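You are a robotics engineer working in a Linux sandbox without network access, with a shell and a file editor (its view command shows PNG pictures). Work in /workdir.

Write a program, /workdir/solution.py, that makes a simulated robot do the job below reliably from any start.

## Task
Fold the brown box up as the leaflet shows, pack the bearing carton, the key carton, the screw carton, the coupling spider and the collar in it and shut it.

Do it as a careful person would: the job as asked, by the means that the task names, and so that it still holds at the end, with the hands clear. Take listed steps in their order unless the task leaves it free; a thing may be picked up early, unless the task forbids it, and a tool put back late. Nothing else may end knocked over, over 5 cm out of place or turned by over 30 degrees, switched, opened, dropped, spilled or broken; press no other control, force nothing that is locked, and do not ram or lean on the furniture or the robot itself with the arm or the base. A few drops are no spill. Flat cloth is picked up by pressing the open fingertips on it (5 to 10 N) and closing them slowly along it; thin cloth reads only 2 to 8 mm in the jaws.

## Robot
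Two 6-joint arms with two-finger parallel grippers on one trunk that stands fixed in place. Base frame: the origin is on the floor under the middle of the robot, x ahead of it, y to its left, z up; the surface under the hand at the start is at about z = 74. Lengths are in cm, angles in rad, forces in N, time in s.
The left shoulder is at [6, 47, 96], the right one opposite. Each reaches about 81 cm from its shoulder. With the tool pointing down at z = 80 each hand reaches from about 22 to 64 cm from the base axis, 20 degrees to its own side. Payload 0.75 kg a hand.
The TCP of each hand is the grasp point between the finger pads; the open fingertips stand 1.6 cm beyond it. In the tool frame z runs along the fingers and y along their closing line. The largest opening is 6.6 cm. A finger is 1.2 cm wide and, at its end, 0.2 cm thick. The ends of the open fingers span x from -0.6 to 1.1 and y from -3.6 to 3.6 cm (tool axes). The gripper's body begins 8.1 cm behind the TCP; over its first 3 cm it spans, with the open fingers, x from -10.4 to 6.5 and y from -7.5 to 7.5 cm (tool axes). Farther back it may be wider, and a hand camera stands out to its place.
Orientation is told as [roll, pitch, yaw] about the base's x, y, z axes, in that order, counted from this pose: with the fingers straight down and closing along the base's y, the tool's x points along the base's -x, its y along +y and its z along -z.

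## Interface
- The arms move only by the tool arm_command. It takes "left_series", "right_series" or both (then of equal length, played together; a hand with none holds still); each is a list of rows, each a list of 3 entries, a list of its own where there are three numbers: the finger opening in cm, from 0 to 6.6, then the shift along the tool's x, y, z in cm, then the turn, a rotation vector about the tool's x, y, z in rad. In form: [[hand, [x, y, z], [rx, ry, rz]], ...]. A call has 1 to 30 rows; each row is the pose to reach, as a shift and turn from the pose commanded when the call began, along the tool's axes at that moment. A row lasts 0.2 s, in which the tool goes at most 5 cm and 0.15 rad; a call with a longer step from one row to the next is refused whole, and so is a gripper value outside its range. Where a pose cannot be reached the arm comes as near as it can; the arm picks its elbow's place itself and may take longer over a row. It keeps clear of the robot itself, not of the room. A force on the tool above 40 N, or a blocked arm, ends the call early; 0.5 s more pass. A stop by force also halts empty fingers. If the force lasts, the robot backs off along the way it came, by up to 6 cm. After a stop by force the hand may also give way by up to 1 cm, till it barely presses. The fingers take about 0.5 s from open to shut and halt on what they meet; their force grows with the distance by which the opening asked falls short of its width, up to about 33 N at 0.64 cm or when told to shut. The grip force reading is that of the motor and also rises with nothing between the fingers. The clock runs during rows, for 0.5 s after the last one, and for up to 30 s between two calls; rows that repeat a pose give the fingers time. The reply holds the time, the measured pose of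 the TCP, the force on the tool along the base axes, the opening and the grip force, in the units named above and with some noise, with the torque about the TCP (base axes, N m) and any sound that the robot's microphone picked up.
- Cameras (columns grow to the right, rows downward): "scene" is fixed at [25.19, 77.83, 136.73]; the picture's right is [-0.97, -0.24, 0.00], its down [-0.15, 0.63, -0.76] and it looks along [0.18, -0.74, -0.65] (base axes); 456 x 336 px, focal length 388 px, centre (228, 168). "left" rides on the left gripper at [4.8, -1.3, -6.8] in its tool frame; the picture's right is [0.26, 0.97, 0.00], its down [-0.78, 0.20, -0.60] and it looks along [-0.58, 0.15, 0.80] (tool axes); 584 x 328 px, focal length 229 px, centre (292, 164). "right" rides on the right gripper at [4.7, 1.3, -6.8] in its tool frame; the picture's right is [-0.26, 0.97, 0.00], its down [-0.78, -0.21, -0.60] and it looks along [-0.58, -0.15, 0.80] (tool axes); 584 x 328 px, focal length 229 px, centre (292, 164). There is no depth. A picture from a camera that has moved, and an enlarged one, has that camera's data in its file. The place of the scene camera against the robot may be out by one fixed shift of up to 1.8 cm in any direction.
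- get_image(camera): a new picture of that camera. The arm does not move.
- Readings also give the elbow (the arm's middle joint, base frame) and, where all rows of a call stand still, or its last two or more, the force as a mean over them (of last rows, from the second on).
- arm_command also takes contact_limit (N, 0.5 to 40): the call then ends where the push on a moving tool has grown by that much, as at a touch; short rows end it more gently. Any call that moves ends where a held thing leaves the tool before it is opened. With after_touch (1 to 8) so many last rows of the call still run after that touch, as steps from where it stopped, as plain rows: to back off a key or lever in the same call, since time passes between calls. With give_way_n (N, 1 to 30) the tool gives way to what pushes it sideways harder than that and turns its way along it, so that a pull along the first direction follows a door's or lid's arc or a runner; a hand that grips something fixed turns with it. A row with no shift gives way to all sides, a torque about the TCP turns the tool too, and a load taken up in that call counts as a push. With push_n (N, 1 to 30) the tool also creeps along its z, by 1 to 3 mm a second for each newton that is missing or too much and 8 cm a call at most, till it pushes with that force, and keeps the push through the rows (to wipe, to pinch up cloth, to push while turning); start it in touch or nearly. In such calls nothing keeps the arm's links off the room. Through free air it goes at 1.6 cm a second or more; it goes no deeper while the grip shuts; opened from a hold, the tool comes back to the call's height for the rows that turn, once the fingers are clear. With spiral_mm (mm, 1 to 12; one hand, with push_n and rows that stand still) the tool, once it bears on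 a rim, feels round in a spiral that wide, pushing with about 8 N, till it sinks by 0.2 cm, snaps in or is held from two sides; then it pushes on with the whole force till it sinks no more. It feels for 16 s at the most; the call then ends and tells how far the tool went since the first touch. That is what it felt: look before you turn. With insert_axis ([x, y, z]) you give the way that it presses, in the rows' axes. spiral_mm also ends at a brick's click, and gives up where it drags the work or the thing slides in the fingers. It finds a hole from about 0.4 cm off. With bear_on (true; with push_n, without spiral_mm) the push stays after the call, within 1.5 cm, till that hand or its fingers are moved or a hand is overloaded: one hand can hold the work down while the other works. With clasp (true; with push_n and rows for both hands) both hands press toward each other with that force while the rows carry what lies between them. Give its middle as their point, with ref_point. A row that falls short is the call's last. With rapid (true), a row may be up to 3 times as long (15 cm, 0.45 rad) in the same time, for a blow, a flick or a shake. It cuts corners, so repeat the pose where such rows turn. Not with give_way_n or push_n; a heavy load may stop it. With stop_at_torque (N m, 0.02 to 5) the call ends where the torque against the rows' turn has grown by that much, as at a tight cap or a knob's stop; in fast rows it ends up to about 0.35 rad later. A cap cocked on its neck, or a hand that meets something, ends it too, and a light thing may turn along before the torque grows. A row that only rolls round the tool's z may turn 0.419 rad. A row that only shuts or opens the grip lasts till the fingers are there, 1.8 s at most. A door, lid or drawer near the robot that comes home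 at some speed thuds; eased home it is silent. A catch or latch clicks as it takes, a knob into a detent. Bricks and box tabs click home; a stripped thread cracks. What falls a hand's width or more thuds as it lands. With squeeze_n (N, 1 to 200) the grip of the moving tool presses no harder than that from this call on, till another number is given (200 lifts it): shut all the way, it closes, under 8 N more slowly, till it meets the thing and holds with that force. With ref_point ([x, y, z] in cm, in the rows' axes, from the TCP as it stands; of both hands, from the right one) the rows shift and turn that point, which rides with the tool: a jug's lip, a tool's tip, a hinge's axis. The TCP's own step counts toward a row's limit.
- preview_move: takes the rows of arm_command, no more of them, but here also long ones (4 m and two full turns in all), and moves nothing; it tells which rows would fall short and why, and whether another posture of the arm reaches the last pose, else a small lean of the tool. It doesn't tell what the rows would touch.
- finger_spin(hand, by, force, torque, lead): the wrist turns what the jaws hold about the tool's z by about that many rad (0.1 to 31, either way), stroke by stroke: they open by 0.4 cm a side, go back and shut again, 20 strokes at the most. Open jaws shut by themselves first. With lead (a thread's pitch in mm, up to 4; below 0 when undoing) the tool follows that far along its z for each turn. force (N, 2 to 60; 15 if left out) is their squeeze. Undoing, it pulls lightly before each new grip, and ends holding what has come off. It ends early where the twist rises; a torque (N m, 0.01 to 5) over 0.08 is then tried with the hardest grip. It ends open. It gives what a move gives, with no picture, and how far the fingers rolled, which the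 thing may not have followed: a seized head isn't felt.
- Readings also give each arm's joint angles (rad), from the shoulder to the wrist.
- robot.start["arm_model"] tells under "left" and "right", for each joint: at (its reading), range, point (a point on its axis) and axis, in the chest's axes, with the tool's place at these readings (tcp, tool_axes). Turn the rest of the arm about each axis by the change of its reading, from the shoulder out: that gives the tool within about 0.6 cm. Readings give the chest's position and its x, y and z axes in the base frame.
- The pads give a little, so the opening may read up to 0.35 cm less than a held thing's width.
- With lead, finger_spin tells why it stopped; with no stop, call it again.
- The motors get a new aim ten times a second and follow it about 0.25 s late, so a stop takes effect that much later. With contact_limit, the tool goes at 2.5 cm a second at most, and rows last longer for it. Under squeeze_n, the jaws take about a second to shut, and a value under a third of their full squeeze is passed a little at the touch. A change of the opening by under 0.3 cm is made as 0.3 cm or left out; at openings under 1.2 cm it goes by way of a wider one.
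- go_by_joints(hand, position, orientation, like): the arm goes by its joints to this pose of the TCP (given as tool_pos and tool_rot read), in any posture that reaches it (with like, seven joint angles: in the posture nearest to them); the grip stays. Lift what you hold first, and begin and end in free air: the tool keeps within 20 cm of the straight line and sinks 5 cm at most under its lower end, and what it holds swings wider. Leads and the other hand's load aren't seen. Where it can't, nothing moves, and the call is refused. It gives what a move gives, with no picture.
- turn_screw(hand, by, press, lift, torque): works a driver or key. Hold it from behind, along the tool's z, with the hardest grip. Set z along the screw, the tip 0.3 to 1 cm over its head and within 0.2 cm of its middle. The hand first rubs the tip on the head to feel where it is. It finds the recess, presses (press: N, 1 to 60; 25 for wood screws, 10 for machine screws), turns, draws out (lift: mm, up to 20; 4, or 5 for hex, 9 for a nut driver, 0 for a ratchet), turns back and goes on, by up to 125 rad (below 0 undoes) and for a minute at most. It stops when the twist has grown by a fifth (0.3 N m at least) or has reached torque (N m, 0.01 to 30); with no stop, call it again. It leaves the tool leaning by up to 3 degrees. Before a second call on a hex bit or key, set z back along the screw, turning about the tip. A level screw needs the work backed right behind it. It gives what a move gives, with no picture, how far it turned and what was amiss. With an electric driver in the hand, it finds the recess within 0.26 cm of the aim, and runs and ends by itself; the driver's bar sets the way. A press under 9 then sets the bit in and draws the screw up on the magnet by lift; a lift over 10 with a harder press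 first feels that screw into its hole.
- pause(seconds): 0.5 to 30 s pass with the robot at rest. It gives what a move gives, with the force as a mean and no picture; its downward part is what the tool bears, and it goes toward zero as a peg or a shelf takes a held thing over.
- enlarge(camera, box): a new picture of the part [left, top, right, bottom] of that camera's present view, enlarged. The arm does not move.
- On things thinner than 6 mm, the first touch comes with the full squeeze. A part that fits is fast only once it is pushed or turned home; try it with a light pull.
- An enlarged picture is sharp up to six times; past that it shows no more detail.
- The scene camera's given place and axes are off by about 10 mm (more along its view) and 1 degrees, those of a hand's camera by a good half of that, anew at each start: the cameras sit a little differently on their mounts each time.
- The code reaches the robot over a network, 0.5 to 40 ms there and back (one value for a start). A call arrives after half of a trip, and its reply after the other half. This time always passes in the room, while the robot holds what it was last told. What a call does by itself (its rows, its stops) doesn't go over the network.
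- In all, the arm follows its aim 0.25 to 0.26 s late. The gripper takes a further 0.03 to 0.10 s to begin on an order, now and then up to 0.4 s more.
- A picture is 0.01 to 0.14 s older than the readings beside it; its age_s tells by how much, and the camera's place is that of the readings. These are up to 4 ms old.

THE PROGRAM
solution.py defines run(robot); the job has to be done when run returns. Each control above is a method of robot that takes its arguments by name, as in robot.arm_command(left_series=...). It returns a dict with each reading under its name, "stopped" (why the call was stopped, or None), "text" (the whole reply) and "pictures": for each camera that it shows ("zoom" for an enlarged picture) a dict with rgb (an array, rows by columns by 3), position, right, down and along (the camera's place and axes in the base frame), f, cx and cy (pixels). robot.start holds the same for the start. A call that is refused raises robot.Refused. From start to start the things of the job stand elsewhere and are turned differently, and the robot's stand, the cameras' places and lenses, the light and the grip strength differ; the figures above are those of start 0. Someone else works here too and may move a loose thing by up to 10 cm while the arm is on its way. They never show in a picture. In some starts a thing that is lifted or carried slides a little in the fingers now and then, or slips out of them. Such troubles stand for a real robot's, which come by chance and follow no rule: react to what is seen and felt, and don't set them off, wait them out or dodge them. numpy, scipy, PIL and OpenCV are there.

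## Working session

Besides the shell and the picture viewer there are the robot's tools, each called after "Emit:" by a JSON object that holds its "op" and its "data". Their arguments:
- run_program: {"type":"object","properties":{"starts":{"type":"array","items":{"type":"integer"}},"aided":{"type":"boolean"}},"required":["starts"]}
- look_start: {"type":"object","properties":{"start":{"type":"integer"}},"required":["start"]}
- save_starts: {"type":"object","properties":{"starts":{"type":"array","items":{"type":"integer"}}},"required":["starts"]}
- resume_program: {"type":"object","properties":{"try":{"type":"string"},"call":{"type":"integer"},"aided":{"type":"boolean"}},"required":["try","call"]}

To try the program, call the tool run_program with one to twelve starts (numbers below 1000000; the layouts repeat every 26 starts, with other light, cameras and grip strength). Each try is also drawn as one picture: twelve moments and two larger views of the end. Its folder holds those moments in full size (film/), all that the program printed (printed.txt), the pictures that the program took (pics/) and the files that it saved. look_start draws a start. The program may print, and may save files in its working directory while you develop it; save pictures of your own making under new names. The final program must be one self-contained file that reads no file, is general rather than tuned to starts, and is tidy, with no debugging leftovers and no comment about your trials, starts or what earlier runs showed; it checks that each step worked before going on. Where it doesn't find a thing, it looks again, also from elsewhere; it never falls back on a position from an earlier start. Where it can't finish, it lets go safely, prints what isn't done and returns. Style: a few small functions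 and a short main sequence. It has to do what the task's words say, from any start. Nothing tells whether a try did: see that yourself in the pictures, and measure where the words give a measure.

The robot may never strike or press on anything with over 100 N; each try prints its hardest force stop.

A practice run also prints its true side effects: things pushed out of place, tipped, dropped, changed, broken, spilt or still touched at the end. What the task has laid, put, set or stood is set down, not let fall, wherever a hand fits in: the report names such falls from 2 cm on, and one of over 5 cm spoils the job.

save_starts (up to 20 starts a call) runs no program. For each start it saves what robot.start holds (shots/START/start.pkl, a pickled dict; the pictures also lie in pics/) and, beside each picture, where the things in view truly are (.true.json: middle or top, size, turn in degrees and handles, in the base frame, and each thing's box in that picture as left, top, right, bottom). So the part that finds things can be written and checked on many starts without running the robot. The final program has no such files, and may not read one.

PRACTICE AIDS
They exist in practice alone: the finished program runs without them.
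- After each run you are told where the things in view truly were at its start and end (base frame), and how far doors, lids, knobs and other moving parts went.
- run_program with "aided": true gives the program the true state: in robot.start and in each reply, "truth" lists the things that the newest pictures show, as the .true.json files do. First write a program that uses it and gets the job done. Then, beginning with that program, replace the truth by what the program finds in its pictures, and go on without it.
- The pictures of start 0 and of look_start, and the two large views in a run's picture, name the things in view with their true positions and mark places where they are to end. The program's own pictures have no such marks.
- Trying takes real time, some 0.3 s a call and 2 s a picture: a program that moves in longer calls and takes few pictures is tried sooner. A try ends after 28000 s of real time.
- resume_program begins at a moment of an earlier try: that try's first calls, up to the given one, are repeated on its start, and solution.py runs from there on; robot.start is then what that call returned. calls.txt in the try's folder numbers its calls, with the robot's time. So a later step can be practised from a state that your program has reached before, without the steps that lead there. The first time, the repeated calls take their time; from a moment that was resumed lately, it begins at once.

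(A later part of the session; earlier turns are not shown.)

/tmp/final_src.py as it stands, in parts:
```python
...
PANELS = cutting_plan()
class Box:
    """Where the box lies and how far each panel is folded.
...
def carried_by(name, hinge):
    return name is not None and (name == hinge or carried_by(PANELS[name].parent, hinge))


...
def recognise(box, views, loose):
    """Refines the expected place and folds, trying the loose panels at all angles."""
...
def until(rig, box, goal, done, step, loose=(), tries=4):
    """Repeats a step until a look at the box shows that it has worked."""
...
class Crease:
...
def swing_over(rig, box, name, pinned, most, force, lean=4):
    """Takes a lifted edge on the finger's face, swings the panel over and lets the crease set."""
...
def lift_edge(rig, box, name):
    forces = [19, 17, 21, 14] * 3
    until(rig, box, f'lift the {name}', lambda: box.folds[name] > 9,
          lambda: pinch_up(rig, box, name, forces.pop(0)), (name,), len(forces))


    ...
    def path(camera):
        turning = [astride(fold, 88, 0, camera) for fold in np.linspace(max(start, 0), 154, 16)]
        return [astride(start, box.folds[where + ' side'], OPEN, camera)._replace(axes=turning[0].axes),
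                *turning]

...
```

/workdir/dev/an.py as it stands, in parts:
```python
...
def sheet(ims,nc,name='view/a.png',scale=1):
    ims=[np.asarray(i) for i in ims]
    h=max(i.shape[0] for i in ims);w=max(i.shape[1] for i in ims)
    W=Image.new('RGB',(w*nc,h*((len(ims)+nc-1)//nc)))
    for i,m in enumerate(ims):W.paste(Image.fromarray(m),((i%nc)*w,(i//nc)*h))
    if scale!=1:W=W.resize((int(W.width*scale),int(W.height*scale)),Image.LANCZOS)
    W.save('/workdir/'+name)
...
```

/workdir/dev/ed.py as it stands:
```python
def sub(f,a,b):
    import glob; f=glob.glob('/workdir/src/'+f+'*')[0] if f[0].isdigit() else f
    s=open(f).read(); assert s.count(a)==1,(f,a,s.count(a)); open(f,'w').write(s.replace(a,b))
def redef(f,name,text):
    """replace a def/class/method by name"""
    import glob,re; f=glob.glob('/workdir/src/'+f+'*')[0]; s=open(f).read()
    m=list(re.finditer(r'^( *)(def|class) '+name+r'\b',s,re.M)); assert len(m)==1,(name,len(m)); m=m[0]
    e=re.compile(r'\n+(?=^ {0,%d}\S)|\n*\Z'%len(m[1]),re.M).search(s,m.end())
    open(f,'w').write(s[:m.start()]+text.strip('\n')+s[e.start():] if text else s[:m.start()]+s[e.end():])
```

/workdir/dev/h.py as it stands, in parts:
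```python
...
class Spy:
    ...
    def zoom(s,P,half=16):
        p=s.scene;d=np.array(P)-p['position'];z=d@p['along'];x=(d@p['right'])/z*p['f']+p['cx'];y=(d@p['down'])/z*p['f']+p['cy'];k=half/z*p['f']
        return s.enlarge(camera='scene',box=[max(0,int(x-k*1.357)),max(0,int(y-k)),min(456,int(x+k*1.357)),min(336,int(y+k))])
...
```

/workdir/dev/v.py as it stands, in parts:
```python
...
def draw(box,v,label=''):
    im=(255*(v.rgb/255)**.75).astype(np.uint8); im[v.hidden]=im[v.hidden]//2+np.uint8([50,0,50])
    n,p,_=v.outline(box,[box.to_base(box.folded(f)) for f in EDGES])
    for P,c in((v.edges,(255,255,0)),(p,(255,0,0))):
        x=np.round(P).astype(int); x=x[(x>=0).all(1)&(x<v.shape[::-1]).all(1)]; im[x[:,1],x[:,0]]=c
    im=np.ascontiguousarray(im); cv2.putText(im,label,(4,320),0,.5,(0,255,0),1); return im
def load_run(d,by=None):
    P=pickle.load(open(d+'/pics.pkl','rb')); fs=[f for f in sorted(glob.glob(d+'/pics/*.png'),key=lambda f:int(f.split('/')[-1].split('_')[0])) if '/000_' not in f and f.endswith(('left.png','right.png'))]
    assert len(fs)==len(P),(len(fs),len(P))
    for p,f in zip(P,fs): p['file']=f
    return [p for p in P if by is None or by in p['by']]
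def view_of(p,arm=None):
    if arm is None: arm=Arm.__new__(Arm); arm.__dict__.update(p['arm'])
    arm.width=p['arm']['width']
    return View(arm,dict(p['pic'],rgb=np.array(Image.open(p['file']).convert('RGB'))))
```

Emit:
{"op": "run_program", "data": {"starts": [47,200,213,243,233,234], "aided": true}}

```text
start 47: the program ran to its end; ended at 1757 s after 870 calls; force stops 1, the hardest at 40 N; side effects: none; picture: runs/086_start47/film.png
truly, at the start (base frame, cm): brown box middle [33.5, -8.6, 74.1], turned -12.0 degrees; bearing carton middle [56.4, 27.9, 74.9], turned -31.0 degrees; brown box inside top [33.5, -8.4, 74.3], turned -12.0 degrees; key carton middle [56.4, 6.5, 74.9], turned 0.0 degrees; screw carton middle [58.8, -10.2, 75.0], turned 82.0 degrees; coupling spider middle [55.9, -17.3, 74.8], turned 14.0 degrees; collar middle [59.4, -24.4, 74.8], turned 73.0 degrees; brown box lid middle [37.8, 12.6, 74.1], turned to 0.0 degrees (shut 90.0, open 0.0); brown box lid flap middle [39.9, 22.5, 74.1], turned to 0.0 degrees (shut 90.0, open 0.0); brown box right lid wing middle [47.3, 11.0, 74.1], turned to 0.0 degrees (shut 90.0, open 0.0); brown box left lid wing middle [28.5, 14.8, 74.1], turned to 0.0 degrees (shut 90.0, open 0.0); brown box back wall middle [35.7, 2.3, 74.1], turned to -0.0 degrees (shut 90.0, open 0.0); brown box right back ear middle [46.0, 0.1, 74.1], turned to 0.0 degrees (shut 90.0, open 0.0); brown box wall top middle [30.7, -22.1, 74.1], turned to -0.0 degrees (shut 90.0, open 0.0); brown box front wall middle [31.3, -19.4, 74.1], turned to -0.0 degrees (shut 90.0, open 0.0); brown box left back ear middle [25.4, 4.3, 74.1], turned to 0.0 degrees (shut 90.0, open 0.0)
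truly, at the end (base frame, cm): brown box wall top middle [33.7, -13.9, 79.0], turned to 90.3 degrees (shut 90.0, open 0.0); brown box front wall middle [33.7, -14.3, 76.6], turned to 89.4 degrees (shut 90.0, open 0.0); brown box inner wall middle [33.7, -13.6, 76.6], turned to 88.9 degrees (shut 90.0, open 0.0); yellow hex key middle [30.5, 41.5, 80.0], turned -90.0 degrees; brown box lid flap middle [33.7, -13.1, 76.7], turned to 86.1 degrees (shut 90.0, open 0.0); brown box lid middle [33.4, -4.9, 78.8], turned to 93.6 degrees (shut 90.0, open 0.0); brown box left lid wing middle [25.7, -5.4, 76.9], turned to 89.2 degrees (shut 90.0, open 0.0); brown box left side middle [25.3, -5.9, 76.6], turned to 89.7 degrees (shut 90.0, open 0.0); key block middle [30.5, 41.5, 76.1], turned -90.0 degrees; brown box back wall middle [33.2, 3.2, 76.6], turned to 87.4 degrees (shut 90.0, open 0.0); brown box right side middle [41.6, -5.3, 76.6], turned to 90.1 degrees (shut 90.0, open 0.0); small drill bush middle [39.8, 41.0, 75.7], turned -90.0 degrees; small drill bush middle [44.9, 41.0, 75.7], turned -90.0 degrees; rest button middle [42.4, 46.0, 75.5], turned -90.0 degrees; large drill bush middle [50.0, 41.0, 75.7], turned -90.0 degrees; bush block middle [47.5, 43.5, 74.6], turned -90.0 degrees
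truly, parts that move: brown box lid turns from 90 (shut) to 0 (open) degrees: 0 at the start, -1.4 to 93.6 on the way, 93.6 at the end; brown box lid flap turns from 90 (shut) to 0 (open) degrees: 0 at the start, 0 to 122.9 on the way, 86.1 at the end; brown box right lid wing turns from 90 (shut) to 0 (open) degrees: 0 at the start, 0 to 159 on the way, 93.7 at the end; brown box left lid wing turns from 90 (shut) to 0 (open) degrees: 0 at the start, 0 to 153.6 on the way, 89.2 at the end; brown box back wall turns from 90 (shut) to 0 (open) degrees: -0 at the start, -2.9 to 90.5 on the way, 87.4 at the end; brown box right back ear turns from 90 (shut) to 0 (open) degrees: 0 at the start, -75.7 to 153.3 on the way, 89.4 at the end; brown box wall top turns from 90 (shut) to 0 (open) degrees: -0 at the start, -0.2 to 97.9 on the way, 90.3 at the end; brown box front wall turns from 90 (shut) to 0 (open) degrees: -0 at the start, -0.2 to 90.6 on the way, 89.4 at the end

start 200: the program ran to its end; ended at 1911 s after 973 calls; force stops 0; side effects: none; picture: runs/086_start200/film.png
truly, at the start (base frame, cm): brown box middle [39.3, -13.1, 74.1], turned 16.0 degrees; bearing carton middle [55.5, 22.3, 74.9], turned 75.0 degrees; brown box inside top [39.2, -12.9, 74.3], turned 16.0 degrees; key carton middle [61.1, 4.5, 74.9], turned 0.0 degrees; screw carton middle [55.6, -8.7, 75.0], turned 42.0 degrees; coupling spider middle [59.8, -27.1, 74.8], turned -154.0 degrees; collar middle [59.0, -18.8, 74.8], turned -125.0 degrees; brown box inner wall middle [43.9, -28.9, 74.1], turned to 0.0 degrees (shut 90.0, open 0.0); brown box wall top middle [43.1, -26.3, 74.1], turned to 0.0 degrees (shut 90.0, open 0.0); brown box front wall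 middle [42.4, -23.7, 74.1], turned to -0.0 degrees (shut 90.0, open 0.0); brown box right front ear middle [52.6, -20.9, 74.1], turned to -0.0 degrees (shut 90.0, open 0.0); brown box lid middle [33.2, 7.7, 74.1], turned to 0.0 degrees (shut 90.0, open 0.0); brown box lid flap middle [30.4, 17.4, 74.1], turned to 0.0 degrees (shut 90.0, open 0.0); brown box left front ear middle [32.3, -26.8, 74.1], turned to -0.0 degrees (shut 90.0, open 0.0); brown box right lid wing middle [42.3, 10.7, 74.1], turned to 0.0 degrees (shut 90.0, open 0.0); brown box left lid wing middle [24.0, 5.3, 74.1], turned to 0.0 degrees (shut 90.0, open 0.0)
truly, at the end (base frame, cm): brown box wall top middle [33.5, -13.7, 78.9], turned to 91.1 degrees (shut 90.0, open 0.0); brown box front wall middle [33.5, -14.1, 76.6], turned to 89.4 degrees (shut 90.0, open 0.0); yellow hex key middle [30.5, 41.5, 80.0], turned -90.0 degrees; brown box inner wall middle [33.4, -13.4, 76.6], turned to 88.1 degrees (shut 90.0, open 0.0); brown box lid flap middle [33.4, -12.9, 76.7], turned to 86.1 degrees (shut 90.0, open 0.0); brown box lid middle [33.1, -4.7, 78.8], turned to 93.6 degrees (shut 90.0, open 0.0); brown box left lid wing middle [25.4, -5.3, 76.9], turned to 89.5 degrees (shut 90.0, open 0.0); brown box left side middle [25.0, -5.7, 76.6], turned to 89.7 degrees (shut 90.0, open 0.0); key block middle [30.5, 41.5, 76.1], turned -90.0 degrees; brown box back wall middle [32.8, 3.4, 76.6], turned to 87.4 degrees (shut 90.0, open 0.0); brown box right side middle [41.3, -5.1, 76.6], turned to 90.2 degrees (shut 90.0, open 0.0); small drill bush middle [39.8, 41.0, 75.7], turned -90.0 degrees; small drill bush middle [44.9, 41.0, 75.7], turned -90.0 degrees; rest button middle [42.4, 46.0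, 75.5], turned -90.0 degrees; large drill bush middle [50.0, 41.0, 75.7], turned -90.0 degrees; bush block middle [47.5, 43.5, 74.6], turned -90.0 degrees
truly, parts that move: brown box inner wall turns from 90 (shut) to 0 (open) degrees: 0 at the start, -0.2 to 110.6 on the way, 88.1 at the end; brown box wall top turns from 90 (shut) to 0 (open) degrees: 0 at the start, 0 to 97.3 on the way, 91.1 at the end; brown box front wall turns from 90 (shut) to 0 (open) degrees: -0 at the start, -0.2 to 90.6 on the way, 89.4 at the end; brown box right front ear turns from 90 (shut) to 0 (open) degrees: -0 at the start, -75.1 to 154.6 on the way, 89.6 at the end; brown box lid turns from 90 (shut) to 0 (open) degrees: 0 at the start, -1.4 to 93.6 on the way, 93.6 at the end; brown box lid flap turns from 90 (shut) to 0 (open) degrees: 0 at the start, 0 to 125.6 on the way, 86.1 at the end; brown box left front ear turns from 90 (shut) to 0 (open) degrees: -0 at the start, -61.4 to 153.1 on the way, 89.6 at the end; brown box right lid wing turns from 90 (shut) to 0 (open) degrees: 0 at the start, 0 to 158.5 on the way, 93.4 at the end

start 213: the program ran to its end; ended at 1682 s after 851 calls; force stops 0; side effects: none; picture: runs/086_start213/film.png
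truly, at the start (base frame, cm): brown box middle [35.7, -12.9, 74.1], turned 28.0 degrees; bearing carton middle [56.3, 21.9, 74.9], turned 86.0 degrees; brown box inside top [35.7, -12.8, 74.3], turned 28.0 degrees; key carton middle [58.8, -2.1, 74.9], turned 73.0 degrees; screw carton middle [61.4, -21.0, 75.0], turned 91.0 degrees; coupling spider middle [48.6, 13.2, 74.8], turned 135.0 degrees; collar middle [60.0, -13.4, 74.8], turned -90.0 degrees; brown box front wall middle [40.9, -22.7, 74.1], turned to -0.0 degrees (shut 90.0, open 0.0); brown box wall top middle [42.2, -25.2, 74.1], turned to 0.0 degrees (shut 90.0, open 0.0); brown box left front ear middle [31.6, -27.8, 74.1], turned to -0.0 degrees (shut 90.0, open 0.0); brown box inner wall middle [43.4, -27.5, 74.1], turned to 0.0 degrees (shut 90.0, open 0.0); brown box left side middle [26.4, -17.8, 74.1], turned to 0.0 degrees (shut 90.0, open 0.0); brown box right front ear middle [50.3, -18.0, 74.1], turned to -0.0 degrees (shut 90.0, open 0.0); brown box right side middle [45.1, -8.0, 74.1], turned to 0.0 degrees (shut 90.0, open 0.0); brown box back wall middle [30.6, -3.1, 74.1], turned to -0.0 degrees (shut 90.0, open 0.0); brown box left back ear middle [21.3, -8.1, 74.1], turned to 0.0 degrees (shut 90.0, open 0.0)
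truly, at the end (base frame, cm): brown box wall top middle [33.7, -13.9, 78.9], turned to 90.6 degrees (shut 90.0, open 0.0); brown box front wall middle [33.8, -14.3, 76.6], turned to 89.4 degrees (shut 90.0, open 0.0); yellow hex key middle [30.5, 41.5, 80.0], turned -90.0 degrees; brown box inner wall middle [33.7, -13.6, 76.6], turned to 88.6 degrees (shut 90.0, open 0.0); brown box lid flap middle [33.7, -13.1, 76.7], turned to 86.1 degrees (shut 90.0, open 0.0); brown box lid middle [33.4, -4.9, 78.8], turned to 93.5 degrees (shut 90.0, open 0.0); brown box left lid wing middle [25.7, -5.4, 76.9], turned to 89.1 degrees (shut 90.0, open 0.0); brown box left side middle [25.3, -5.9, 76.6], turned to 89.5 degrees (shut 90.0, open 0.0); key block middle [30.5, 41.5, 76.1], turned -90.0 degrees; brown box back wall middle [33.2, 3.2, 76.6], turned to 87.4 degrees (shut 90.0, open 0.0); brown box right side middle [41.6, -5.3, 76.6], turned to 89.9 degrees (shut 90.0, open 0.0); small drill bush middle [39.8, 41.0, 75.7], turned -90.0 degrees; small drill bush middle [44.9, 41.0, 75.7], turned -90.0 degrees; rest button middle [42.4, 46.0, 75.5], turned -90.0 degrees; large drill bush middle [50.0, 41.0, 75.7], turned -90.0 degrees; bush block middle [47.5, 43.5, 74.6], turned -90.0 degrees
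truly, parts that move: brown box front wall turns from 90 (shut) to 0 (open) degrees: -0 at the start, -0.2 to 90.6 on the way, 89.4 at the end; brown box wall top turns from 90 (shut) to 0 (open) degrees: 0 at the start, 0 to 97.7 on the way, 90.6 at the end; brown box left front ear turns from 90 (shut) to 0 (open) degrees: -0 at the start, -58.7 to 154 on the way, 89.6 at the end; brown box inner wall turns from 90 (shut) to 0 (open) degrees: 0 at the start, -0.1 to 100.7 on the way, 88.6 at the end; brown box left side turns from 90 (shut) to 0 (open) degrees: 0 at the start, 0 to 154.7 on the way, 89.5 at the end; brown box right front ear turns from 90 (shut) to 0 (open) degrees: -0 at the start, -75.5 to 152.9 on the way, 89.6 at the end; brown box right side turns from 90 (shut) to 0 (open) degrees: 0 at the start, 0 to 159.9 on the way, 89.9 at the end; brown box back wall turns from 90 (shut) to 0 (open) degrees: -0 at the start, -2.6 to 90.5 on the way, 87.4 at the end

start 243: the program ran to its end; ended at 1930 s after 975 calls; force stops 0; side effects: none; picture: runs/086_start243/film.png
truly, at the start (base frame, cm): brown box middle [35.6, 10.2, 74.1], turned 10.0 degrees; bearing carton middle [61.1, 35.1, 74.9], turned 5.0 degrees; brown box inside top [35.5, 10.4, 74.3], turned 10.0 degrees; key carton middle [54.4, 23.8, 74.9], turned -145.0 degrees; screw carton middle [57.8, 11.0, 75.0], turned -22.0 degrees; coupling spider middle [59.3, 3.7, 74.8], turned -33.0 degrees; collar middle [52.7, -10.3, 74.8], turned 61.0 degrees; brown box back wall middle [33.6, 21.1, 74.1], turned to -0.0 degrees (shut 90.0, open 0.0); brown box inner wall middle [38.6, -6.0, 74.1], turned to 0.0 degrees (shut 90.0, open 0.0); brown box wall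 top middle [38.1, -3.4, 74.1], turned to -0.0 degrees (shut 90.0, open 0.0); brown box front wall middle [37.6, -0.7, 74.1], turned to -0.0 degrees (shut 90.0, open 0.0); brown box left front ear middle [27.2, -2.8, 74.1], turned to -0.0 degrees (shut 90.0, open 0.0); brown box right back ear middle [44.0, 22.9, 74.1], turned to 0.0 degrees (shut 90.0, open 0.0); brown box lid middle [31.7, 31.5, 74.1], turned to 0.0 degrees (shut 90.0, open 0.0); brown box right lid wing middle [41.0, 33.5, 74.1], turned to 0.0 degrees (shut 90.0, open 0.0); brown box left back ear middle [23.2, 19.1, 74.1], turned to 0.0 degrees (shut 90.0, open 0.0)
truly, at the end (base frame, cm): brown box wall top middle [33.6, -14.3, 79.0], turned to 89.4 degrees (shut 90.0, open 0.0); brown box front wall middle [33.6, -14.6, 76.6], turned to 89.4 degrees (shut 90.0, open 0.0); brown box lid flap middle [33.6, -13.5, 76.9], turned to 86.8 degrees (shut 90.0, open 0.0); brown box inner wall middle [33.6, -13.9, 76.6], turned to 89.8 degrees (shut 90.0, open 0.0); brown box lid middle [33.5, -5.2, 78.9], turned to 92.8 degrees (shut 90.0, open 0.0); brown box left lid wing middle [25.7, -5.6, 77.1], turned to 89.2 degrees (shut 90.0, open 0.0); brown box left side middle [25.3, -6.0, 76.6], turned to 89.2 degrees (shut 90.0, open 0.0); brown box right side middle [41.6, -5.8, 76.6], turned to 89.5 degrees (shut 90.0, open 0.0); brown box back wall middle [33.3, 2.8, 76.6], turned to 87.4 degrees (shut 90.0, open 0.0); yellow hex key middle [30.5, 56.5, 80.0], turned -90.0 degrees; key block middle [30.5, 56.5, 76.1], turned -90.0 degrees; small drill bush middle [39.8, 56.0, 75.7], turned -90.0 degrees; small drill bush middle [44.9, 56.0, 75.7], turned -90.0 degrees; large drill bush middle [50.0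, 56.0, 75.7], turned -90.0 degrees
truly, parts that move: brown box back wall turns from 90 (shut) to 0 (open) degrees: -0 at the start, -2.2 to 90.5 on the way, 87.4 at the end; brown box inner wall turns from 90 (shut) to 0 (open) degrees: 0 at the start, 0 to 105.5 on the way, 89.8 at the end; brown box wall top turns from 90 (shut) to 0 (open) degrees: -0 at the start, -0 to 96.9 on the way, 89.4 at the end; brown box front wall turns from 90 (shut) to 0 (open) degrees: -0 at the start, -0.3 to 90.6 on the way, 89.4 at the end; brown box left front ear turns from 90 (shut) to 0 (open) degrees: -0 at the start, -55.3 to 154 on the way, 89.6 at the end; brown box right back ear turns from 90 (shut) to 0 (open) degrees: 0 at the start, -75 to 152.9 on the way, 89.4 at the end; brown box lid turns from 90 (shut) to 0 (open) degrees: 0 at the start, -1.6 to 92.9 on the way, 92.8 at the end; brown box right lid wing turns from 90 (shut) to 0 (open) degrees: 0 at the start, 0 to 160.4 on the way, 94.5 at the end

start 233: the program ran to its end; ended at 1823 s after 904 calls; force stops 0; side effects: none; picture: runs/086_start233/film.png
truly, at the start (base frame, cm): brown box middle [38.2, -9.7, 74.1], turned 14.0 degrees; bearing carton middle [58.7, -1.0, 74.9], turned 133.0 degrees; brown box inside top [38.2, -9.6, 74.3], turned 14.0 degrees; key carton middle [57.5, 7.2, 74.9], turned 162.0 degrees; screw carton middle [45.5, 29.1, 75.0], turned 133.0 degrees; collar middle [59.0, -22.7, 74.8], turned -48.0 degrees; brown box inner wall middle [42.2, -25.8, 74.1], turned to 0.0 degrees (shut 90.0, open 0.0); brown box wall top middle [41.5, -23.2, 74.1], turned to -0.0 degrees (shut 90.0, open 0.0); brown box front wall middle [40.9, -20.5, 74.1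], turned to -0.0 degrees (shut 90.0, open 0.0); brown box right lid wing middle [42.3, 13.8, 74.1], turned to 0.0 degrees (shut 90.0, open 0.0); brown box lid middle [33.0, 11.3, 74.1], turned to 0.0 degrees (shut 90.0, open 0.0); brown box lid flap middle [30.6, 21.1, 74.1], turned to 0.0 degrees (shut 90.0, open 0.0); brown box right front ear middle [51.1, -18.1, 74.1], turned to -0.0 degrees (shut 90.0, open 0.0); brown box left front ear middle [30.7, -23.2, 74.1], turned to -0.0 degrees (shut 90.0, open 0.0); brown box right back ear middle [45.8, 3.5, 74.1], turned to 0.0 degrees (shut 90.0, open 0.0); brown box left lid wing middle [23.7, 9.3, 74.1], turned to 0.0 degrees (shut 90.0, open 0.0)
truly, at the end (base frame, cm): brown box wall top middle [34.5, -13.8, 79.0], turned to 90.5 degrees (shut 90.0, open 0.0); brown box front wall middle [34.5, -14.1, 76.6], turned to 89.4 degrees (shut 90.0, open 0.0); yellow hex key middle [30.5, 41.5, 80.0], turned -90.0 degrees; brown box inner wall middle [34.5, -13.4, 76.6], turned to 88.7 degrees (shut 90.0, open 0.0); brown box lid flap middle [34.4, -13.0, 76.7], turned to 86.1 degrees (shut 90.0, open 0.0); brown box lid middle [34.2, -4.7, 78.8], turned to 93.6 degrees (shut 90.0, open 0.0); brown box left lid wing middle [26.4, -5.3, 76.9], turned to 89.0 degrees (shut 90.0, open 0.0); brown box left side middle [26.0, -5.7, 76.6], turned to 89.7 degrees (shut 90.0, open 0.0); key block middle [30.5, 41.5, 76.1], turned -90.0 degrees; brown box back wall middle [33.9, 3.3, 76.6], turned to 87.5 degrees (shut 90.0, open 0.0); brown box right side middle [42.3, -5.2, 76.6], turned to 89.7 degrees (shut 90.0, open 0.0); small drill bush middle [39.8, 41.0, 75.7], turned -90.0 degrees; small drill bush middle [44.9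, 41.0, 75.7], turned -90.0 degrees; rest button middle [42.4, 46.0, 75.5], turned -90.0 degrees; large drill bush middle [50.0, 41.0, 75.7], turned -90.0 degrees; bush block middle [47.5, 43.5, 74.6], turned -90.0 degrees
truly, parts that move: brown box inner wall turns from 90 (shut) to 0 (open) degrees: 0 at the start, 0 to 108.9 on the way, 88.7 at the end; brown box wall top turns from 90 (shut) to 0 (open) degrees: -0 at the start, -0.1 to 97.4 on the way, 90.5 at the end; brown box front wall turns from 90 (shut) to 0 (open) degrees: -0 at the start, -0.2 to 90.6 on the way, 89.4 at the end; brown box right lid wing turns from 90 (shut) to 0 (open) degrees: 0 at the start, 0 to 161.4 on the way, 95.2 at the end; brown box lid turns from 90 (shut) to 0 (open) degrees: 0 at the start, -1.6 to 93.6 on the way, 93.6 at the end; brown box lid flap turns from 90 (shut) to 0 (open) degrees: 0 at the start, 0 to 119.7 on the way, 86.1 at the end; brown box right front ear turns from 90 (shut) to 0 (open) degrees: -0 at the start, -75.4 to 153.7 on the way, 89.6 at the end; brown box left front ear turns from 90 (shut) to 0 (open) degrees: -0 at the start, -60.9 to 153 on the way, 89.6 at the end

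start 234: the program ran to its end; ended at 1794 s after 903 calls; force stops 0; side effects: none; picture: runs/086_start234/film.png
truly, at the start (base frame, cm): brown box middle [36.3, 5.6, 74.1], turned 20.0 degrees; bearing carton middle [54.1, 32.0, 74.9], turned 115.0 degrees; brown box inside top [36.2, 5.8, 74.3], turned 20.0 degrees; key carton middle [57.5, 21.7, 74.9], turned -161.0 degrees; screw carton middle [57.4, 11.8, 75.0], turned -88.0 degrees; coupling spider middle [56.3, -9.9, 74.8], turned -111.0 degrees; collar middle [60.3, 4.9, 74.8], turned 147.0 degrees; brown box left front ear middle [30.4, -8.6, 74.1], turned to -0.0 degrees (shut 90.0, open 0.0); brown box front wall middle [40.2, -4.8, 74.1], turned to -0.0 degrees (shut 90.0, open 0.0); brown box wall top middle [41.1, -7.3, 74.1], turned to -0.0 degrees (shut 90.0, open 0.0); brown box inner wall middle [42.1, -9.8, 74.1], turned to 0.0 degrees (shut 90.0, open 0.0); brown box left side middle [26.4, 1.9, 74.1], turned to 0.0 degrees (shut 90.0, open 0.0); brown box right front ear middle [50.1, -1.2, 74.1], turned to -0.0 degrees (shut 90.0, open 0.0); brown box right lid wing middle [37.6, 29.5, 74.1], turned to 0.0 degrees (shut 90.0, open 0.0); brown box right back ear middle [42.3, 19.6, 74.1], turned to 0.0 degrees (shut 90.0, open 0.0); brown box right side middle [46.2, 9.3, 74.1], turned to 0.0 degrees (shut 90.0, open 0.0)
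truly, at the end (base frame, cm): brown box wall top middle [34.1, -14.0, 78.9], turned to 91.1 degrees (shut 90.0, open 0.0); brown box front wall middle [34.2, -14.3, 76.6], turned to 89.4 degrees (shut 90.0, open 0.0); brown box lid flap middle [34.1, -13.2, 76.9], turned to 86.7 degrees (shut 90.0, open 0.0); brown box inner wall middle [34.1, -13.6, 76.6], turned to 88.1 degrees (shut 90.0, open 0.0); brown box lid middle [33.8, -4.9, 78.9], turned to 92.9 degrees (shut 90.0, open 0.0); brown box left lid wing middle [26.1, -5.5, 77.0], turned to 89.3 degrees (shut 90.0, open 0.0); brown box left side middle [25.7, -5.9, 76.6], turned to 89.7 degrees (shut 90.0, open 0.0); brown box back wall middle [33.6, 3.1, 76.6], turned to 87.4 degrees (shut 90.0, open 0.0); brown box right side middle [42.0, -5.4, 76.6], turned to 90.7 degrees (shut 90.0, open 0.0); yellow hex key middle [30.5, 56.5, 80.0], turned -90.0 degrees; key block middle [30.5, 56.5, 76.1], turned -90.0 degrees; small drill bush middle [39.8, 56.0, 75.7], turned -90.0 degrees; small drill bush middle [44.9, 56.0, 75.7], turned -90.0 degrees; large drill bush middle [50.0, 56.0, 75.7], turned -90.0 degrees
truly, parts that move: brown box left front ear turns from 90 (shut) to 0 (open) degrees: -0 at the start, -64.1 to 153.7 on the way, 89.6 at the end; brown box front wall turns from 90 (shut) to 0 (open) degrees: -0 at the start, -0.3 to 90.6 on the way, 89.4 at the end; brown box wall top turns from 90 (shut) to 0 (open) degrees: -0 at the start, -0.1 to 97.4 on the way, 91.1 at the end; brown box inner wall turns from 90 (shut) to 0 (open) degrees: 0 at the start, -0.1 to 104.8 on the way, 88.1 at the end; brown box left side turns from 90 (shut) to 0 (open) degrees: 0 at the start, 0 to 156.3 on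 the way, 89.7 at the end; brown box right front ear turns from 90 (shut) to 0 (open) degrees: -0 at the start, -75.3 to 152.6 on the way, 89.6 at the end; brown box right lid wing turns from 90 (shut) to 0 (open) degrees: 0 at the start, 0 to 162.4 on the way, 95.4 at the end; brown box right back ear turns from 90 (shut) to 0 (open) degrees: 0 at the start, -75.2 to 151.8 on the way, 89.5 at the end
```

```bash
cd /workdir; ./sum 083 16
```

```text
== runs/083* 

grep: runs/083*/out.txt: No such file or directory
grep: runs/083*/out.txt: No such file or directory
grep: runs/083*/out.txt: No such file or directory
grep: runs/083*/out.txt: No such file or directory
```

```bash
cd /workdir && sed -i "s/While|   at |PARTS .|FAIL/While|   at |MISSING|tilt[1-9]|FAIL/" sum && ./sum 086 10
```

```text
== runs/086_start200 81 275 434 482 728 914 973 
ns 17/16,ns 92/92,fs 4/4,fs 19/18,fs 95/94,iw 16/16,fbe 86/87,ffe 94/89,nbe 85/89,nfe 90/88,fw 90/89 iw 90/87,fwg 2/5,fwg 18/20,fwg 95/94,nwg 20/17,nwg 93/92,flap 15/17,flap 62/63,bw 21/23 lid 1/-1,bw 87/87 lid 90/94,
 bea 0.2 -0.1;  cou -0.3 -0.1;  col 0.0 -0.0; slide scr 58.4 -9.0;  scr 0.0 0.0; slide key 62.2 3.7;  key 0.2 0.2; 
== runs/086_start213 82 240 381 429 605 792 851 
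ns 19/17,ns 92/92,fs 16/17,fs 95/95,iw 16/16,fbe 85/88,ffe 95/88,nbe 84/89,nfe 90/89,fw 92/89 iw 90/88,fwg 13/14,fwg 96/96,nwg 19/17,nwg 95/94,flap 16/17,flap 63/63,bw 21/23 lid 1/-1,bw 90/87 lid 94/94,
 bea 0.2 0.3;  cou 0.1 -0.1;  col 0.0 -0.4; slide key 59.0 -2.6;  key 0.0 -0.2; slide scr 61.4 -21.2;  scr -0.1 -0.1; 
== runs/086_start233 81 221 362 410 638 845 904 
ns 18/16,ns 92/92,fs 17/17,fs 95/95,iw 16/17,fbe 84/88,ffe 96/89,nbe 82/89,nfe 90/88,fw 91/89 iw 90/88,fwg 3/5,fwg 19/21,fwg 97/96,nwg 17/17,nwg 95/95,flap 16/17,flap 62/63,bw 22/23 lid -0/-2,bw 89/88 lid 93/94,
 col -0.5 -0.3;  scr 0.0 0.1;  cou -0.1 -0.1; slide bea 58.5 -1.6;  bea 0.1 -0.2; slide key 57.3 6.8;  key -0.2 0.0; 
== runs/086_start234 82 222 362 410 586 844 903 
ns 20/17,ns 93/93,fs 15/15,fs 95/95,iw 15/16,fbe 82/88,ffe 95/88,nbe 88/89,nfe 89/89,fw 92/89 iw 90/88,fwg 13/17,fwg 97/96,nwg 20/17,nwg 93/93,flap 17/17,flap 63/62,bw 21/23 lid 1/-1,bw 88/87 lid 89/93,
pack the parts: the bearing carton is not in the fingers
   at 656 ["pick_up:raise Failed(f'the {name} is not in the fingers')"]
 bea 0.3 0.1;  cou 0.0 0.1;  key 0.2 0.1; slide scr 57.2 11.5;  scr 0.1 0.0; slide col 60.2 4.9;  col 0.2 0.1; 
== runs/086_start243 82 259 419 469 722 916 975 
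ns 19/17,ns 91/91,fs 3/4,fs 17/19,fs 95/95,iw 16/16,fbe 83/89,ffe 102/88,nbe 81/88,nfe 97/89,fw 92/89 iw 90/90,fwg -1/0,fwg 43/0,fwg 3/4,fwg 96/96,nwg 15/17,nwg 93/93,flap 24/17,flap 66/61,bw 19/21 lid 2/-2,bw 89/87 lid 93/93,
pack the parts: the screw carton is not in the fingers
   at 850 ["pick_up:raise Failed(f'the {name} is not in the fingers')"]
 bea -0.2 0.7;  col 0.1 -0.3;  key -0.2 0.5;  scr -0.1 0.0; slide cou 59.0 4.2;  cou -0.3 0.5; 
== runs/086_start47 81 239 380 428 604 811 870 
ns 19/16,ns 90/90,fs 16/17,fs 95/95,iw 16/16,fbe 83/88,ffe 99/88,nbe 88/89,nfe 92/89,fw 92/89 iw 90/88,fwg -1/1,fwg 15/18,fwg 95/95,nwg 17/17,nwg 92/92,flap 20/17,flap 67/65,bw 21/23 lid 2/-1,bw 88/87 lid 94/94,
lift the far wing: stopped in row 4 (left hand):  at 40 N
   at 457 ['<lambda>:lambda: pinch_up(rig, box, name, forces.pop(0)), (name,), le', 'pinch_up:rig.move(arm, *map(pinching, (1, 2, 3, 4, *range(6, 43, 3)))']
pack the parts: stopped in row 5 (left hand): the held thing left the tool; the commanded pose is now the measured one
   at 781 ['set_down:carry(rig, box, arm, pose)', 'carry:rig.play({arm: arm.straight(steps, 2, 0.12)})']
 cou -0.1 0.1;  col -0.3 -0.1;  bea 0.1 0.3; slide scr 59.1 -10.7;  scr 0.1 0.1; slide key 56.9 6.0;  key -0.0 -0.1; 
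```

```bash
cd /workdir; grep -E 'fwg' runs/086_start243/out.txt | cut -c1-100; python - <<'E'
import sys; sys.path.insert(0,'/workdir/dev')
from v import *
d='/workdir/runs/086_start243'; P=load_run(d,'look')
n=[int(l.split()[0]) for l in open(d+'/out.txt') if 'fwg 43' in l][0]
ps=[p for p in P if n-1<=p['n']<=n]; b=Box(*ps[0]['box'][:2]); b.folds.update(ps[0]['box'][2]); V=[view_of(p) for p in ps]; print(b.folds['far wing'],recognise(b,V,('far wing',)),b.folds['far wing'],[v.arm.card_shade for v in V])
sheet([draw(b,v) for v in V]+[np.uint8(np.dstack([v.card,v.hidden*.4,v.ground])*255) for v in V],2)
E
```

```text
503 LOOK 0.99 @ 33.8 -8.3 3.0 err -0.16 0.18 0.24 fwg -1/0 trim -0.19 0.09
537 LOOK 0.92 @ 33.3 -8.5 5.9 err -0.17 0.21 0.42 fwg 43/0 trim -0.19 0.09
580 LOOK 0.99 @ 34.2 -8.8 4.9 err -0.20 0.25 0.76 fwg 3/4 trim -0.16 0.06
605 LOOK 0.99 @ 34.0 -9.7 7.2 err -0.18 0.24 0.40 fwg 96/96 trim -0.16 0.07
15 0.9237097980553478 43.01902998039051 [array([162.  ,   0.69,   0.06], dtype=float32), array([159.89,   0.64,   0.06], dtype=float32)]
```

View /workdir/view/a.png

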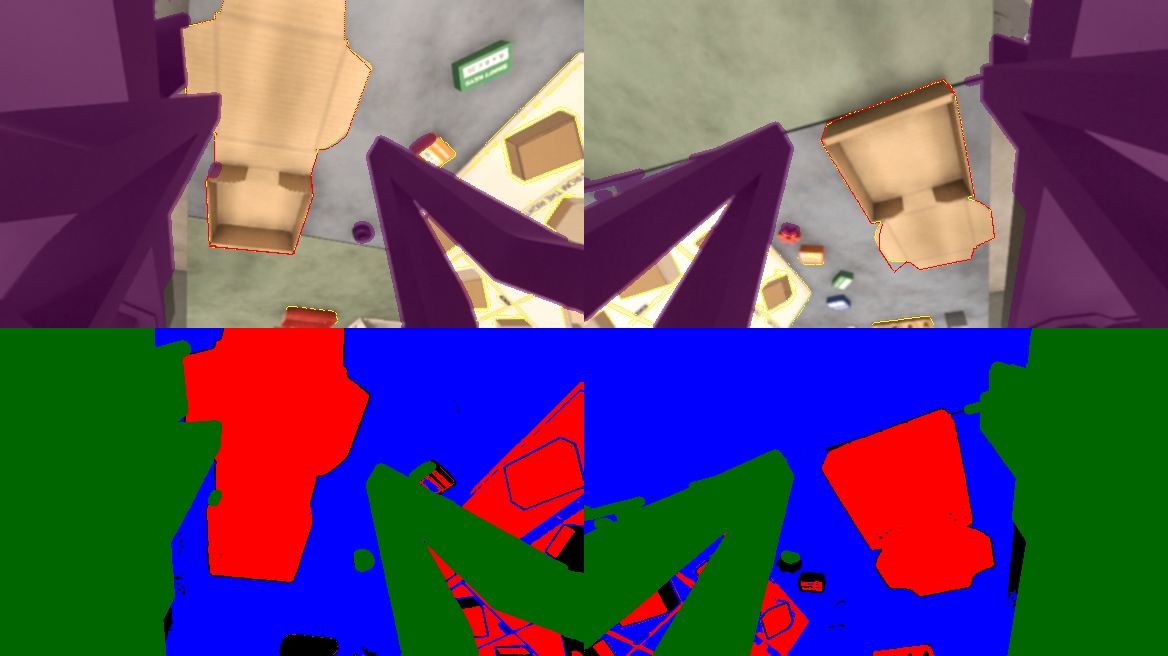

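```bash
cd /workdir && python - <<'E'
import sys; sys.path.insert(0,'dev')
from ed import *
redef('40','fold_up','''
def fold_up(rig, box, name, wanted, swings):
    """Folds a panel till it stays at the wanted angle, by these swings, each firmer than the last."""
    def step():
        lift_edge(rig, box, name)
        swing_over(rig, box, name, *swings.pop(0))

    loose = tuple(other for other in PANELS if carried_by(other, name))
    until(rig, box, f'fold the {name}', lambda: box.folds[name] > wanted, step, loose, len(swings))
''')
E
ls view; ls runs/00[1-4]*/pics | grep -i zoom | head; ls runs | head -5
```

```text
a.png
b.png
sc0.png
sc1.png
sc2.png
001_zoom.json
001_zoom.png
002_zoom.json
002_zoom.png
003_zoom.json
003_zoom.png
004_zoom.json
004_zoom.png
005_zoom.json
005_zoom.png
003_start2
004_start2
005_start9
006_start17
006_start3
```

```bash
cd /workdir && python - <<'E'
import sys; sys.path.insert(0,'/workdir/dev')
from v import *
best=[]
for d in ('086_start233','082_start45','086_start213'):
    for p in load_run('/workdir/runs/'+d):
        if p['by'][0] in('find_parts','calibrate','pick_up'):
            im=np.array(Image.open(p['file']).convert('RGB')).astype(int); w=(im.min(2)>150)&(im.max(2)-im.min(2)<30); best.append((w.sum(),p['file']))
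best.sort(); ims=[cv2.resize(np.array(Image.open(f).convert('RGB')),None,fx=1,fy=1) for _,f in best[-4:]]; sheet(ims,2); print(best[-4:])
E
```

```text
[(np.int64(28510), '/workdir/runs/086_start233/pics/774_right.png'), (np.int64(33163), '/workdir/runs/082_start45/pics/882_right.png'), (np.int64(33971), '/workdir/runs/082_start45/pics/763_right.png'), (np.int64(35736), '/workdir/runs/082_start45/pics/708_left.png')]
```

View /workdir/view/a.png

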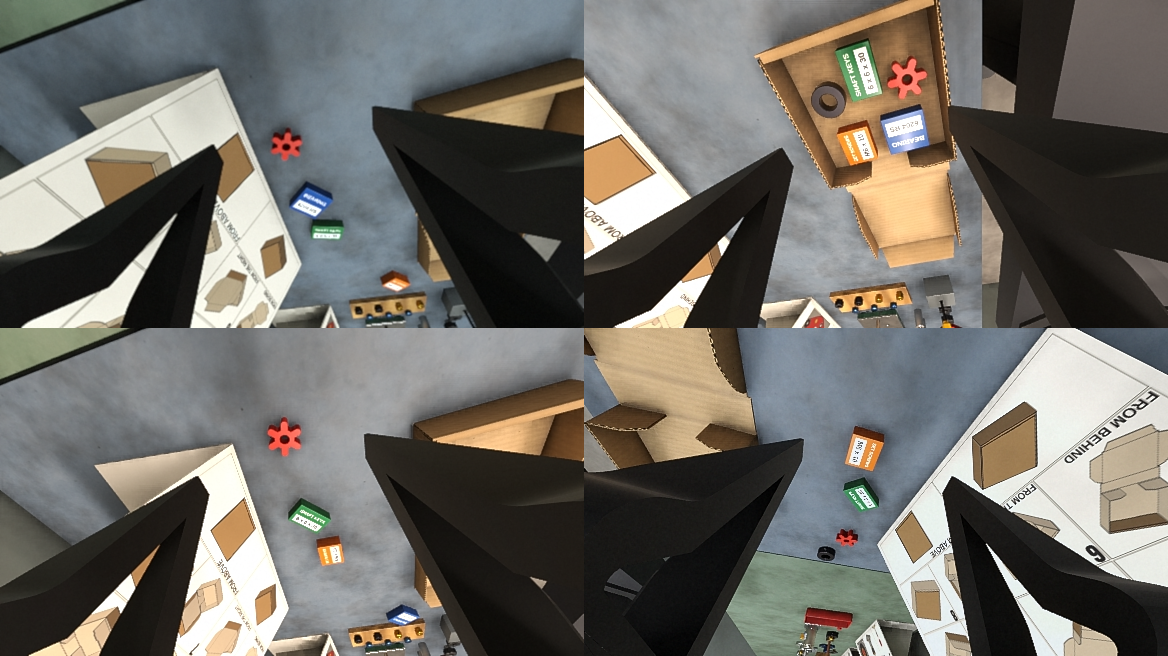

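```bash
cd /workdir && python - <<'E'
import sys; sys.path.insert(0,'/workdir/dev')
from v import *
fs=sorted(glob.glob('/workdir/runs/00[1-4]*/pics/*zoom.png')); print(fs)
sheet([np.array(Image.open(f).convert('RGB').resize((456,336))) for f in fs[:4]],2)
E
```

```text
['/workdir/runs/003_start2/pics/001_zoom.png', '/workdir/runs/003_start2/pics/002_zoom.png', '/workdir/runs/003_start2/pics/003_zoom.png', '/workdir/runs/003_start2/pics/004_zoom.png', '/workdir/runs/003_start2/pics/005_zoom.png', '/workdir/runs/003_start2/pics/006_zoom.png', '/workdir/runs/003_start2/pics/007_zoom.png', '/workdir/runs/004_start2/pics/008_zoom.png', '/workdir/runs/004_start2/pics/009_zoom.png', '/workdir/runs/004_start2/pics/010_zoom.png', '/workdir/runs/004_start2/pics/011_zoom.png']
```

View /workdir/view/a.png

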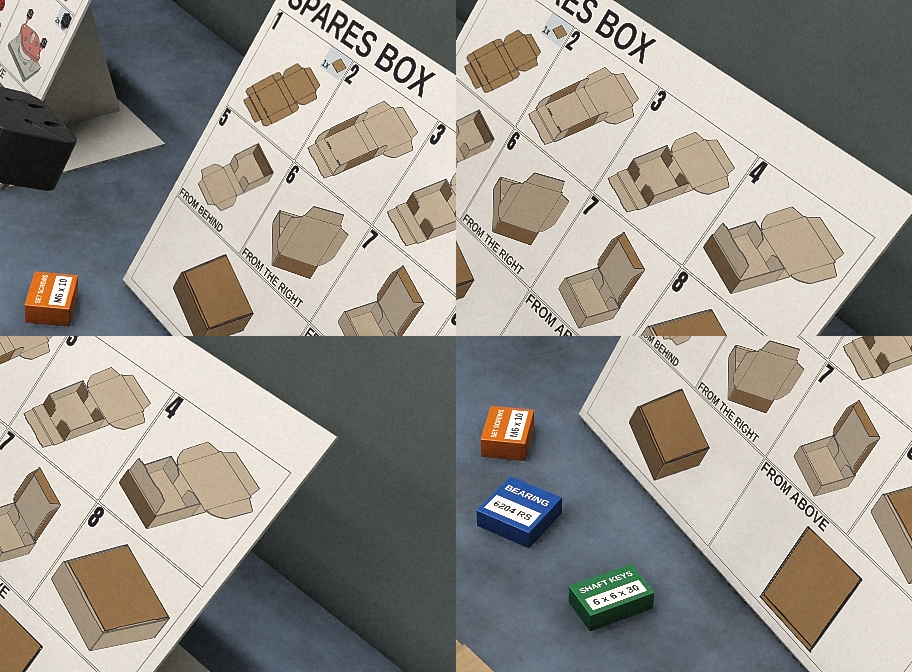

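```bash
cd /workdir && cp -r src /tmp/src_bak_1750; grep -E ' (steady|raise_back|swing_lid|withdraw|tuck_flap) ' runs/086_start213/full.txt | cut -c1-120; sed -n 1,40p dev/geo.py
```

```text
797 steady r e[-0.1 -0.1 -0.1] F[-3 -3 4] w0.19 g22 
798 steady r e[-0.1 -0.1 -0.1] F[1 -0 11] w0.19 g22 
803 raise_back l e[-0.0 0.0 0.0] F[-1 2 4] w0.24 g14 nwg=91
804 raise_back l e[0.0 0.1 0.1] F[-4 12 -2] w0.24 g14 fs=91 bw=65 lid=3
806 raise_back l e[0.1 -0.1 0.2] F[3 -7 -2] w2.97 g0 bw=23 lid=-1
808 withdraw r e[-0.3 -0.3 -0.7] F[1 0 -1] w2.43 g0 
809 withdraw r e[0.2 0.0 0.1] F[5 2 -2] w2.43 g0 
817 steady r e[0.1 0.0 0.0] F[0 0 4] w0.19 g22 
818 steady r e[0.1 0.0 0.0] F[1 2 10] w0.19 g22 
821 swing_lid l e[0.1 0.2 -0.0] F[-5 3 1] w6.56 g0 fwg=93
822 swing_lid l e[0.9 2.6 -0.3] F[-5 6 -1] w6.56 g0 lid=8
823 swing_lid l e[0.1 0.3 -0.2] F[-4 7 -1] w6.56 g0 
824 withdraw r e[-0.3 -0.2 -0.6] F[-2 -1 1] w2.40 g0 
825 withdraw r e[-0.1 0.0 0.1] F[5 2 -2] w2.40 g0 bw=90
826 swing_lid l e[0.2 0.2 -0.1] F[-5 8 0] w6.56 g0 lid=48
827 swing_lid l e[-0.0 -0.1 0.1] F[3 -5 -1] w6.56 g0 fbe=90
828 swing_lid l e[0.1 -0.1 0.3] F[2 -1 4] w6.59 g1 lid=58
832 tuck_flap r e[0.1 0.0 0.1] F[1 1 2] w5.40 g0 lid=67
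833 tuck_flap r e[0.0 0.0 0.1] F[4 4 -0] w5.10 g0 
834 tuck_flap r e[0.0 0.3 0.3] F[4 4 -0] w4.83 g1 bw=87 lid=71 flap=74
835 tuck_flap r e[-0.0 0.5 0.5] F[4 2 -1] w4.16 g0 bw=85 lid=73 flap=91
836 tuck_flap r e[-0.0 0.7 0.6] F[1 -1 3] w3.62 g2 flap=107
837 tuck_flap r e[-0.1 0.8 0.7] F[2 -1 3] w3.13 g2 flap=118
838 tuck_flap r e[-0.1 0.9 0.8] F[2 -0 2] w3.16 g1 lid=79 flap=120
839 tuck_flap r e[-0.1 0.9 0.6] F[0 0 3] w3.54 g2 lid=82 flap=114
840 tuck_flap r e[-0.1 0.7 0.6] F[-1 -2 -2] w3.16 g2 lid=85 flap=109 @33.5 -5.3 2.0
841 tuck_flap r e[0.0 0.4 0.4] F[-0 -2 -3] w3.27 g0 flap=91
842 tuck_flap r e[-0.0 0.2 0.1] F[-3 -4 2] w6.02 g0 bw=87 @33.5 -5.6 1.6
"""offline geometry: gripper, box, renderer"""
import numpy as np, cv2
from scipy.spatial import ConvexHull, cKDTree
from scipy.spatial.transform import Rotation as Rot
from PIL import Image
def rv(v): return Rot.from_rotvec(v).as_matrix()
def cub(x0,x1,y0,y1,z0,z1): return np.array([[x,y,z] for x in(x0,x1) for y in(y0,y1) for z in(z0,z1)],float)
def gripper(w):
    """convex parts in the tool frame (TCP origin)"""
    P=[]
    for s in(1,-1):
        f=[]
        for z,x0,x1,y0,y1 in((1.6,-.1,.8,0,.15),(-3.4,-2.2,1.7,.35,2.3),(-4.9,-2.7,2.7,.45,2.6),(-5.6,-2.4,2.4,.5,2.6)):
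            f+=[[x,s*(w/2+y),z] for x in(x0,x1) for y in(y0,y1)]
        P.append(np.array(f))
    for s in(1,-1): P.append(cub(-1.9,1.9,s*(w/2+.6),s*(w/2+2.6),-8.1,-5.6))
    P+=[cub(-3,3,-7.5,7.5,-10.6,-8.1),cub(3,6.5,-2.3,2.3,-9.9,-7.2),cub(-11.2,-3,-2.3,2.3,-13.6,-9.2),cub(-3.7,2.5,-2.5,2.5,-21,-10.6)]
    return P
def faces(P):
    H=ConvexHull(P);return [P[s] for s in H.simplices]
def cloud(parts,d=.5):
    o=[]
    for P in parts:
        for t in faces(P):
            n=max(1,int(max(np.linalg.norm(t-np.roll(t,1,0),axis=1))/d))
            a,b=np.meshgrid(np.arange(n+1),np.arange(n+1));k=a+b<=n
            o.append(t[0]+a[k,None]/n*(t[1]-t[0])+b[k,None]/n*(t[2]-t[0]))
    o=np.vstack(o);return o[np.unique(np.round(o/(d*.6)),axis=0,return_index=True)[1]]
def mir(p): return [(-u,v) for u,v in p[::-1]]
def sym(p): return p+mir(p)
FE=[(8.54,-8.32),(8.54,-14.13),(11.8,-14.13),(12.8,-12.13),(12.8,-8.32)];BE=[(12.8,8.32),(12.8,11.88),(11.8,13.85),(8.55,13.85),(8.55,8.32)]
SD=[(8.15,-8.32),(13,-8.32),(13,8.32),(8.15,8.32)];WG=[(7.7,14.08),(8.6,14.3),(9.25,14.7),(10.18,15.66),(10.97,16.9),(11.8,18.47),(11.8,27.55),(7.7,29.1)]
PAN={'floor':(None,0,0,sym([(8.15,-8.65),(8.15,8.65)])),'rs':('floor',(8.15,0),(0,-1),SD),'ls':('floor',(-8.15,0),(0,1),mir(SD)),
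'rfe':('rs',(0,-8.32),(-1,0),FE),'lfe':('ls',(0,-8.32),(-1,0),mir(FE)),'rbe':('rs',(0,8.32),(1,0),BE),'lbe':('ls',(0,8.32),(1,0),mir(BE)),
'fw':('floor',(0,-8.65),(-1,0),sym([(8.3,-13.46),(8.3,-8.65)])),'wt':('fw',(0,-13.46),(-1,0),sym([(7.93,-14.12),(7.93,-13.46)])),'iw':('wt',(0,-14.12),(-1,0),sym([(7.56,-18.5),(7.93,-14.12)])),
'bw':('floor',(0,8.65),(1,0),sym([(8.18,8.65),(8.18,13.45)])),'lid':('bw',(0,13.45),(1,0),sym([(7.7,13.45),(7.7,29.75)])),'flap':('lid',(0,29.75),(1,0),sym([(7.3,29.75),(6.1,33.72)])),
'rw':('lid',(7.7,0),(0,-1),WG),'lw':('lid',(-7.7,0),(0,1),mir(WG))}
def frames(ang):
    T={}
    for n,(par,pv,ax,poly) in PAN.items():
```

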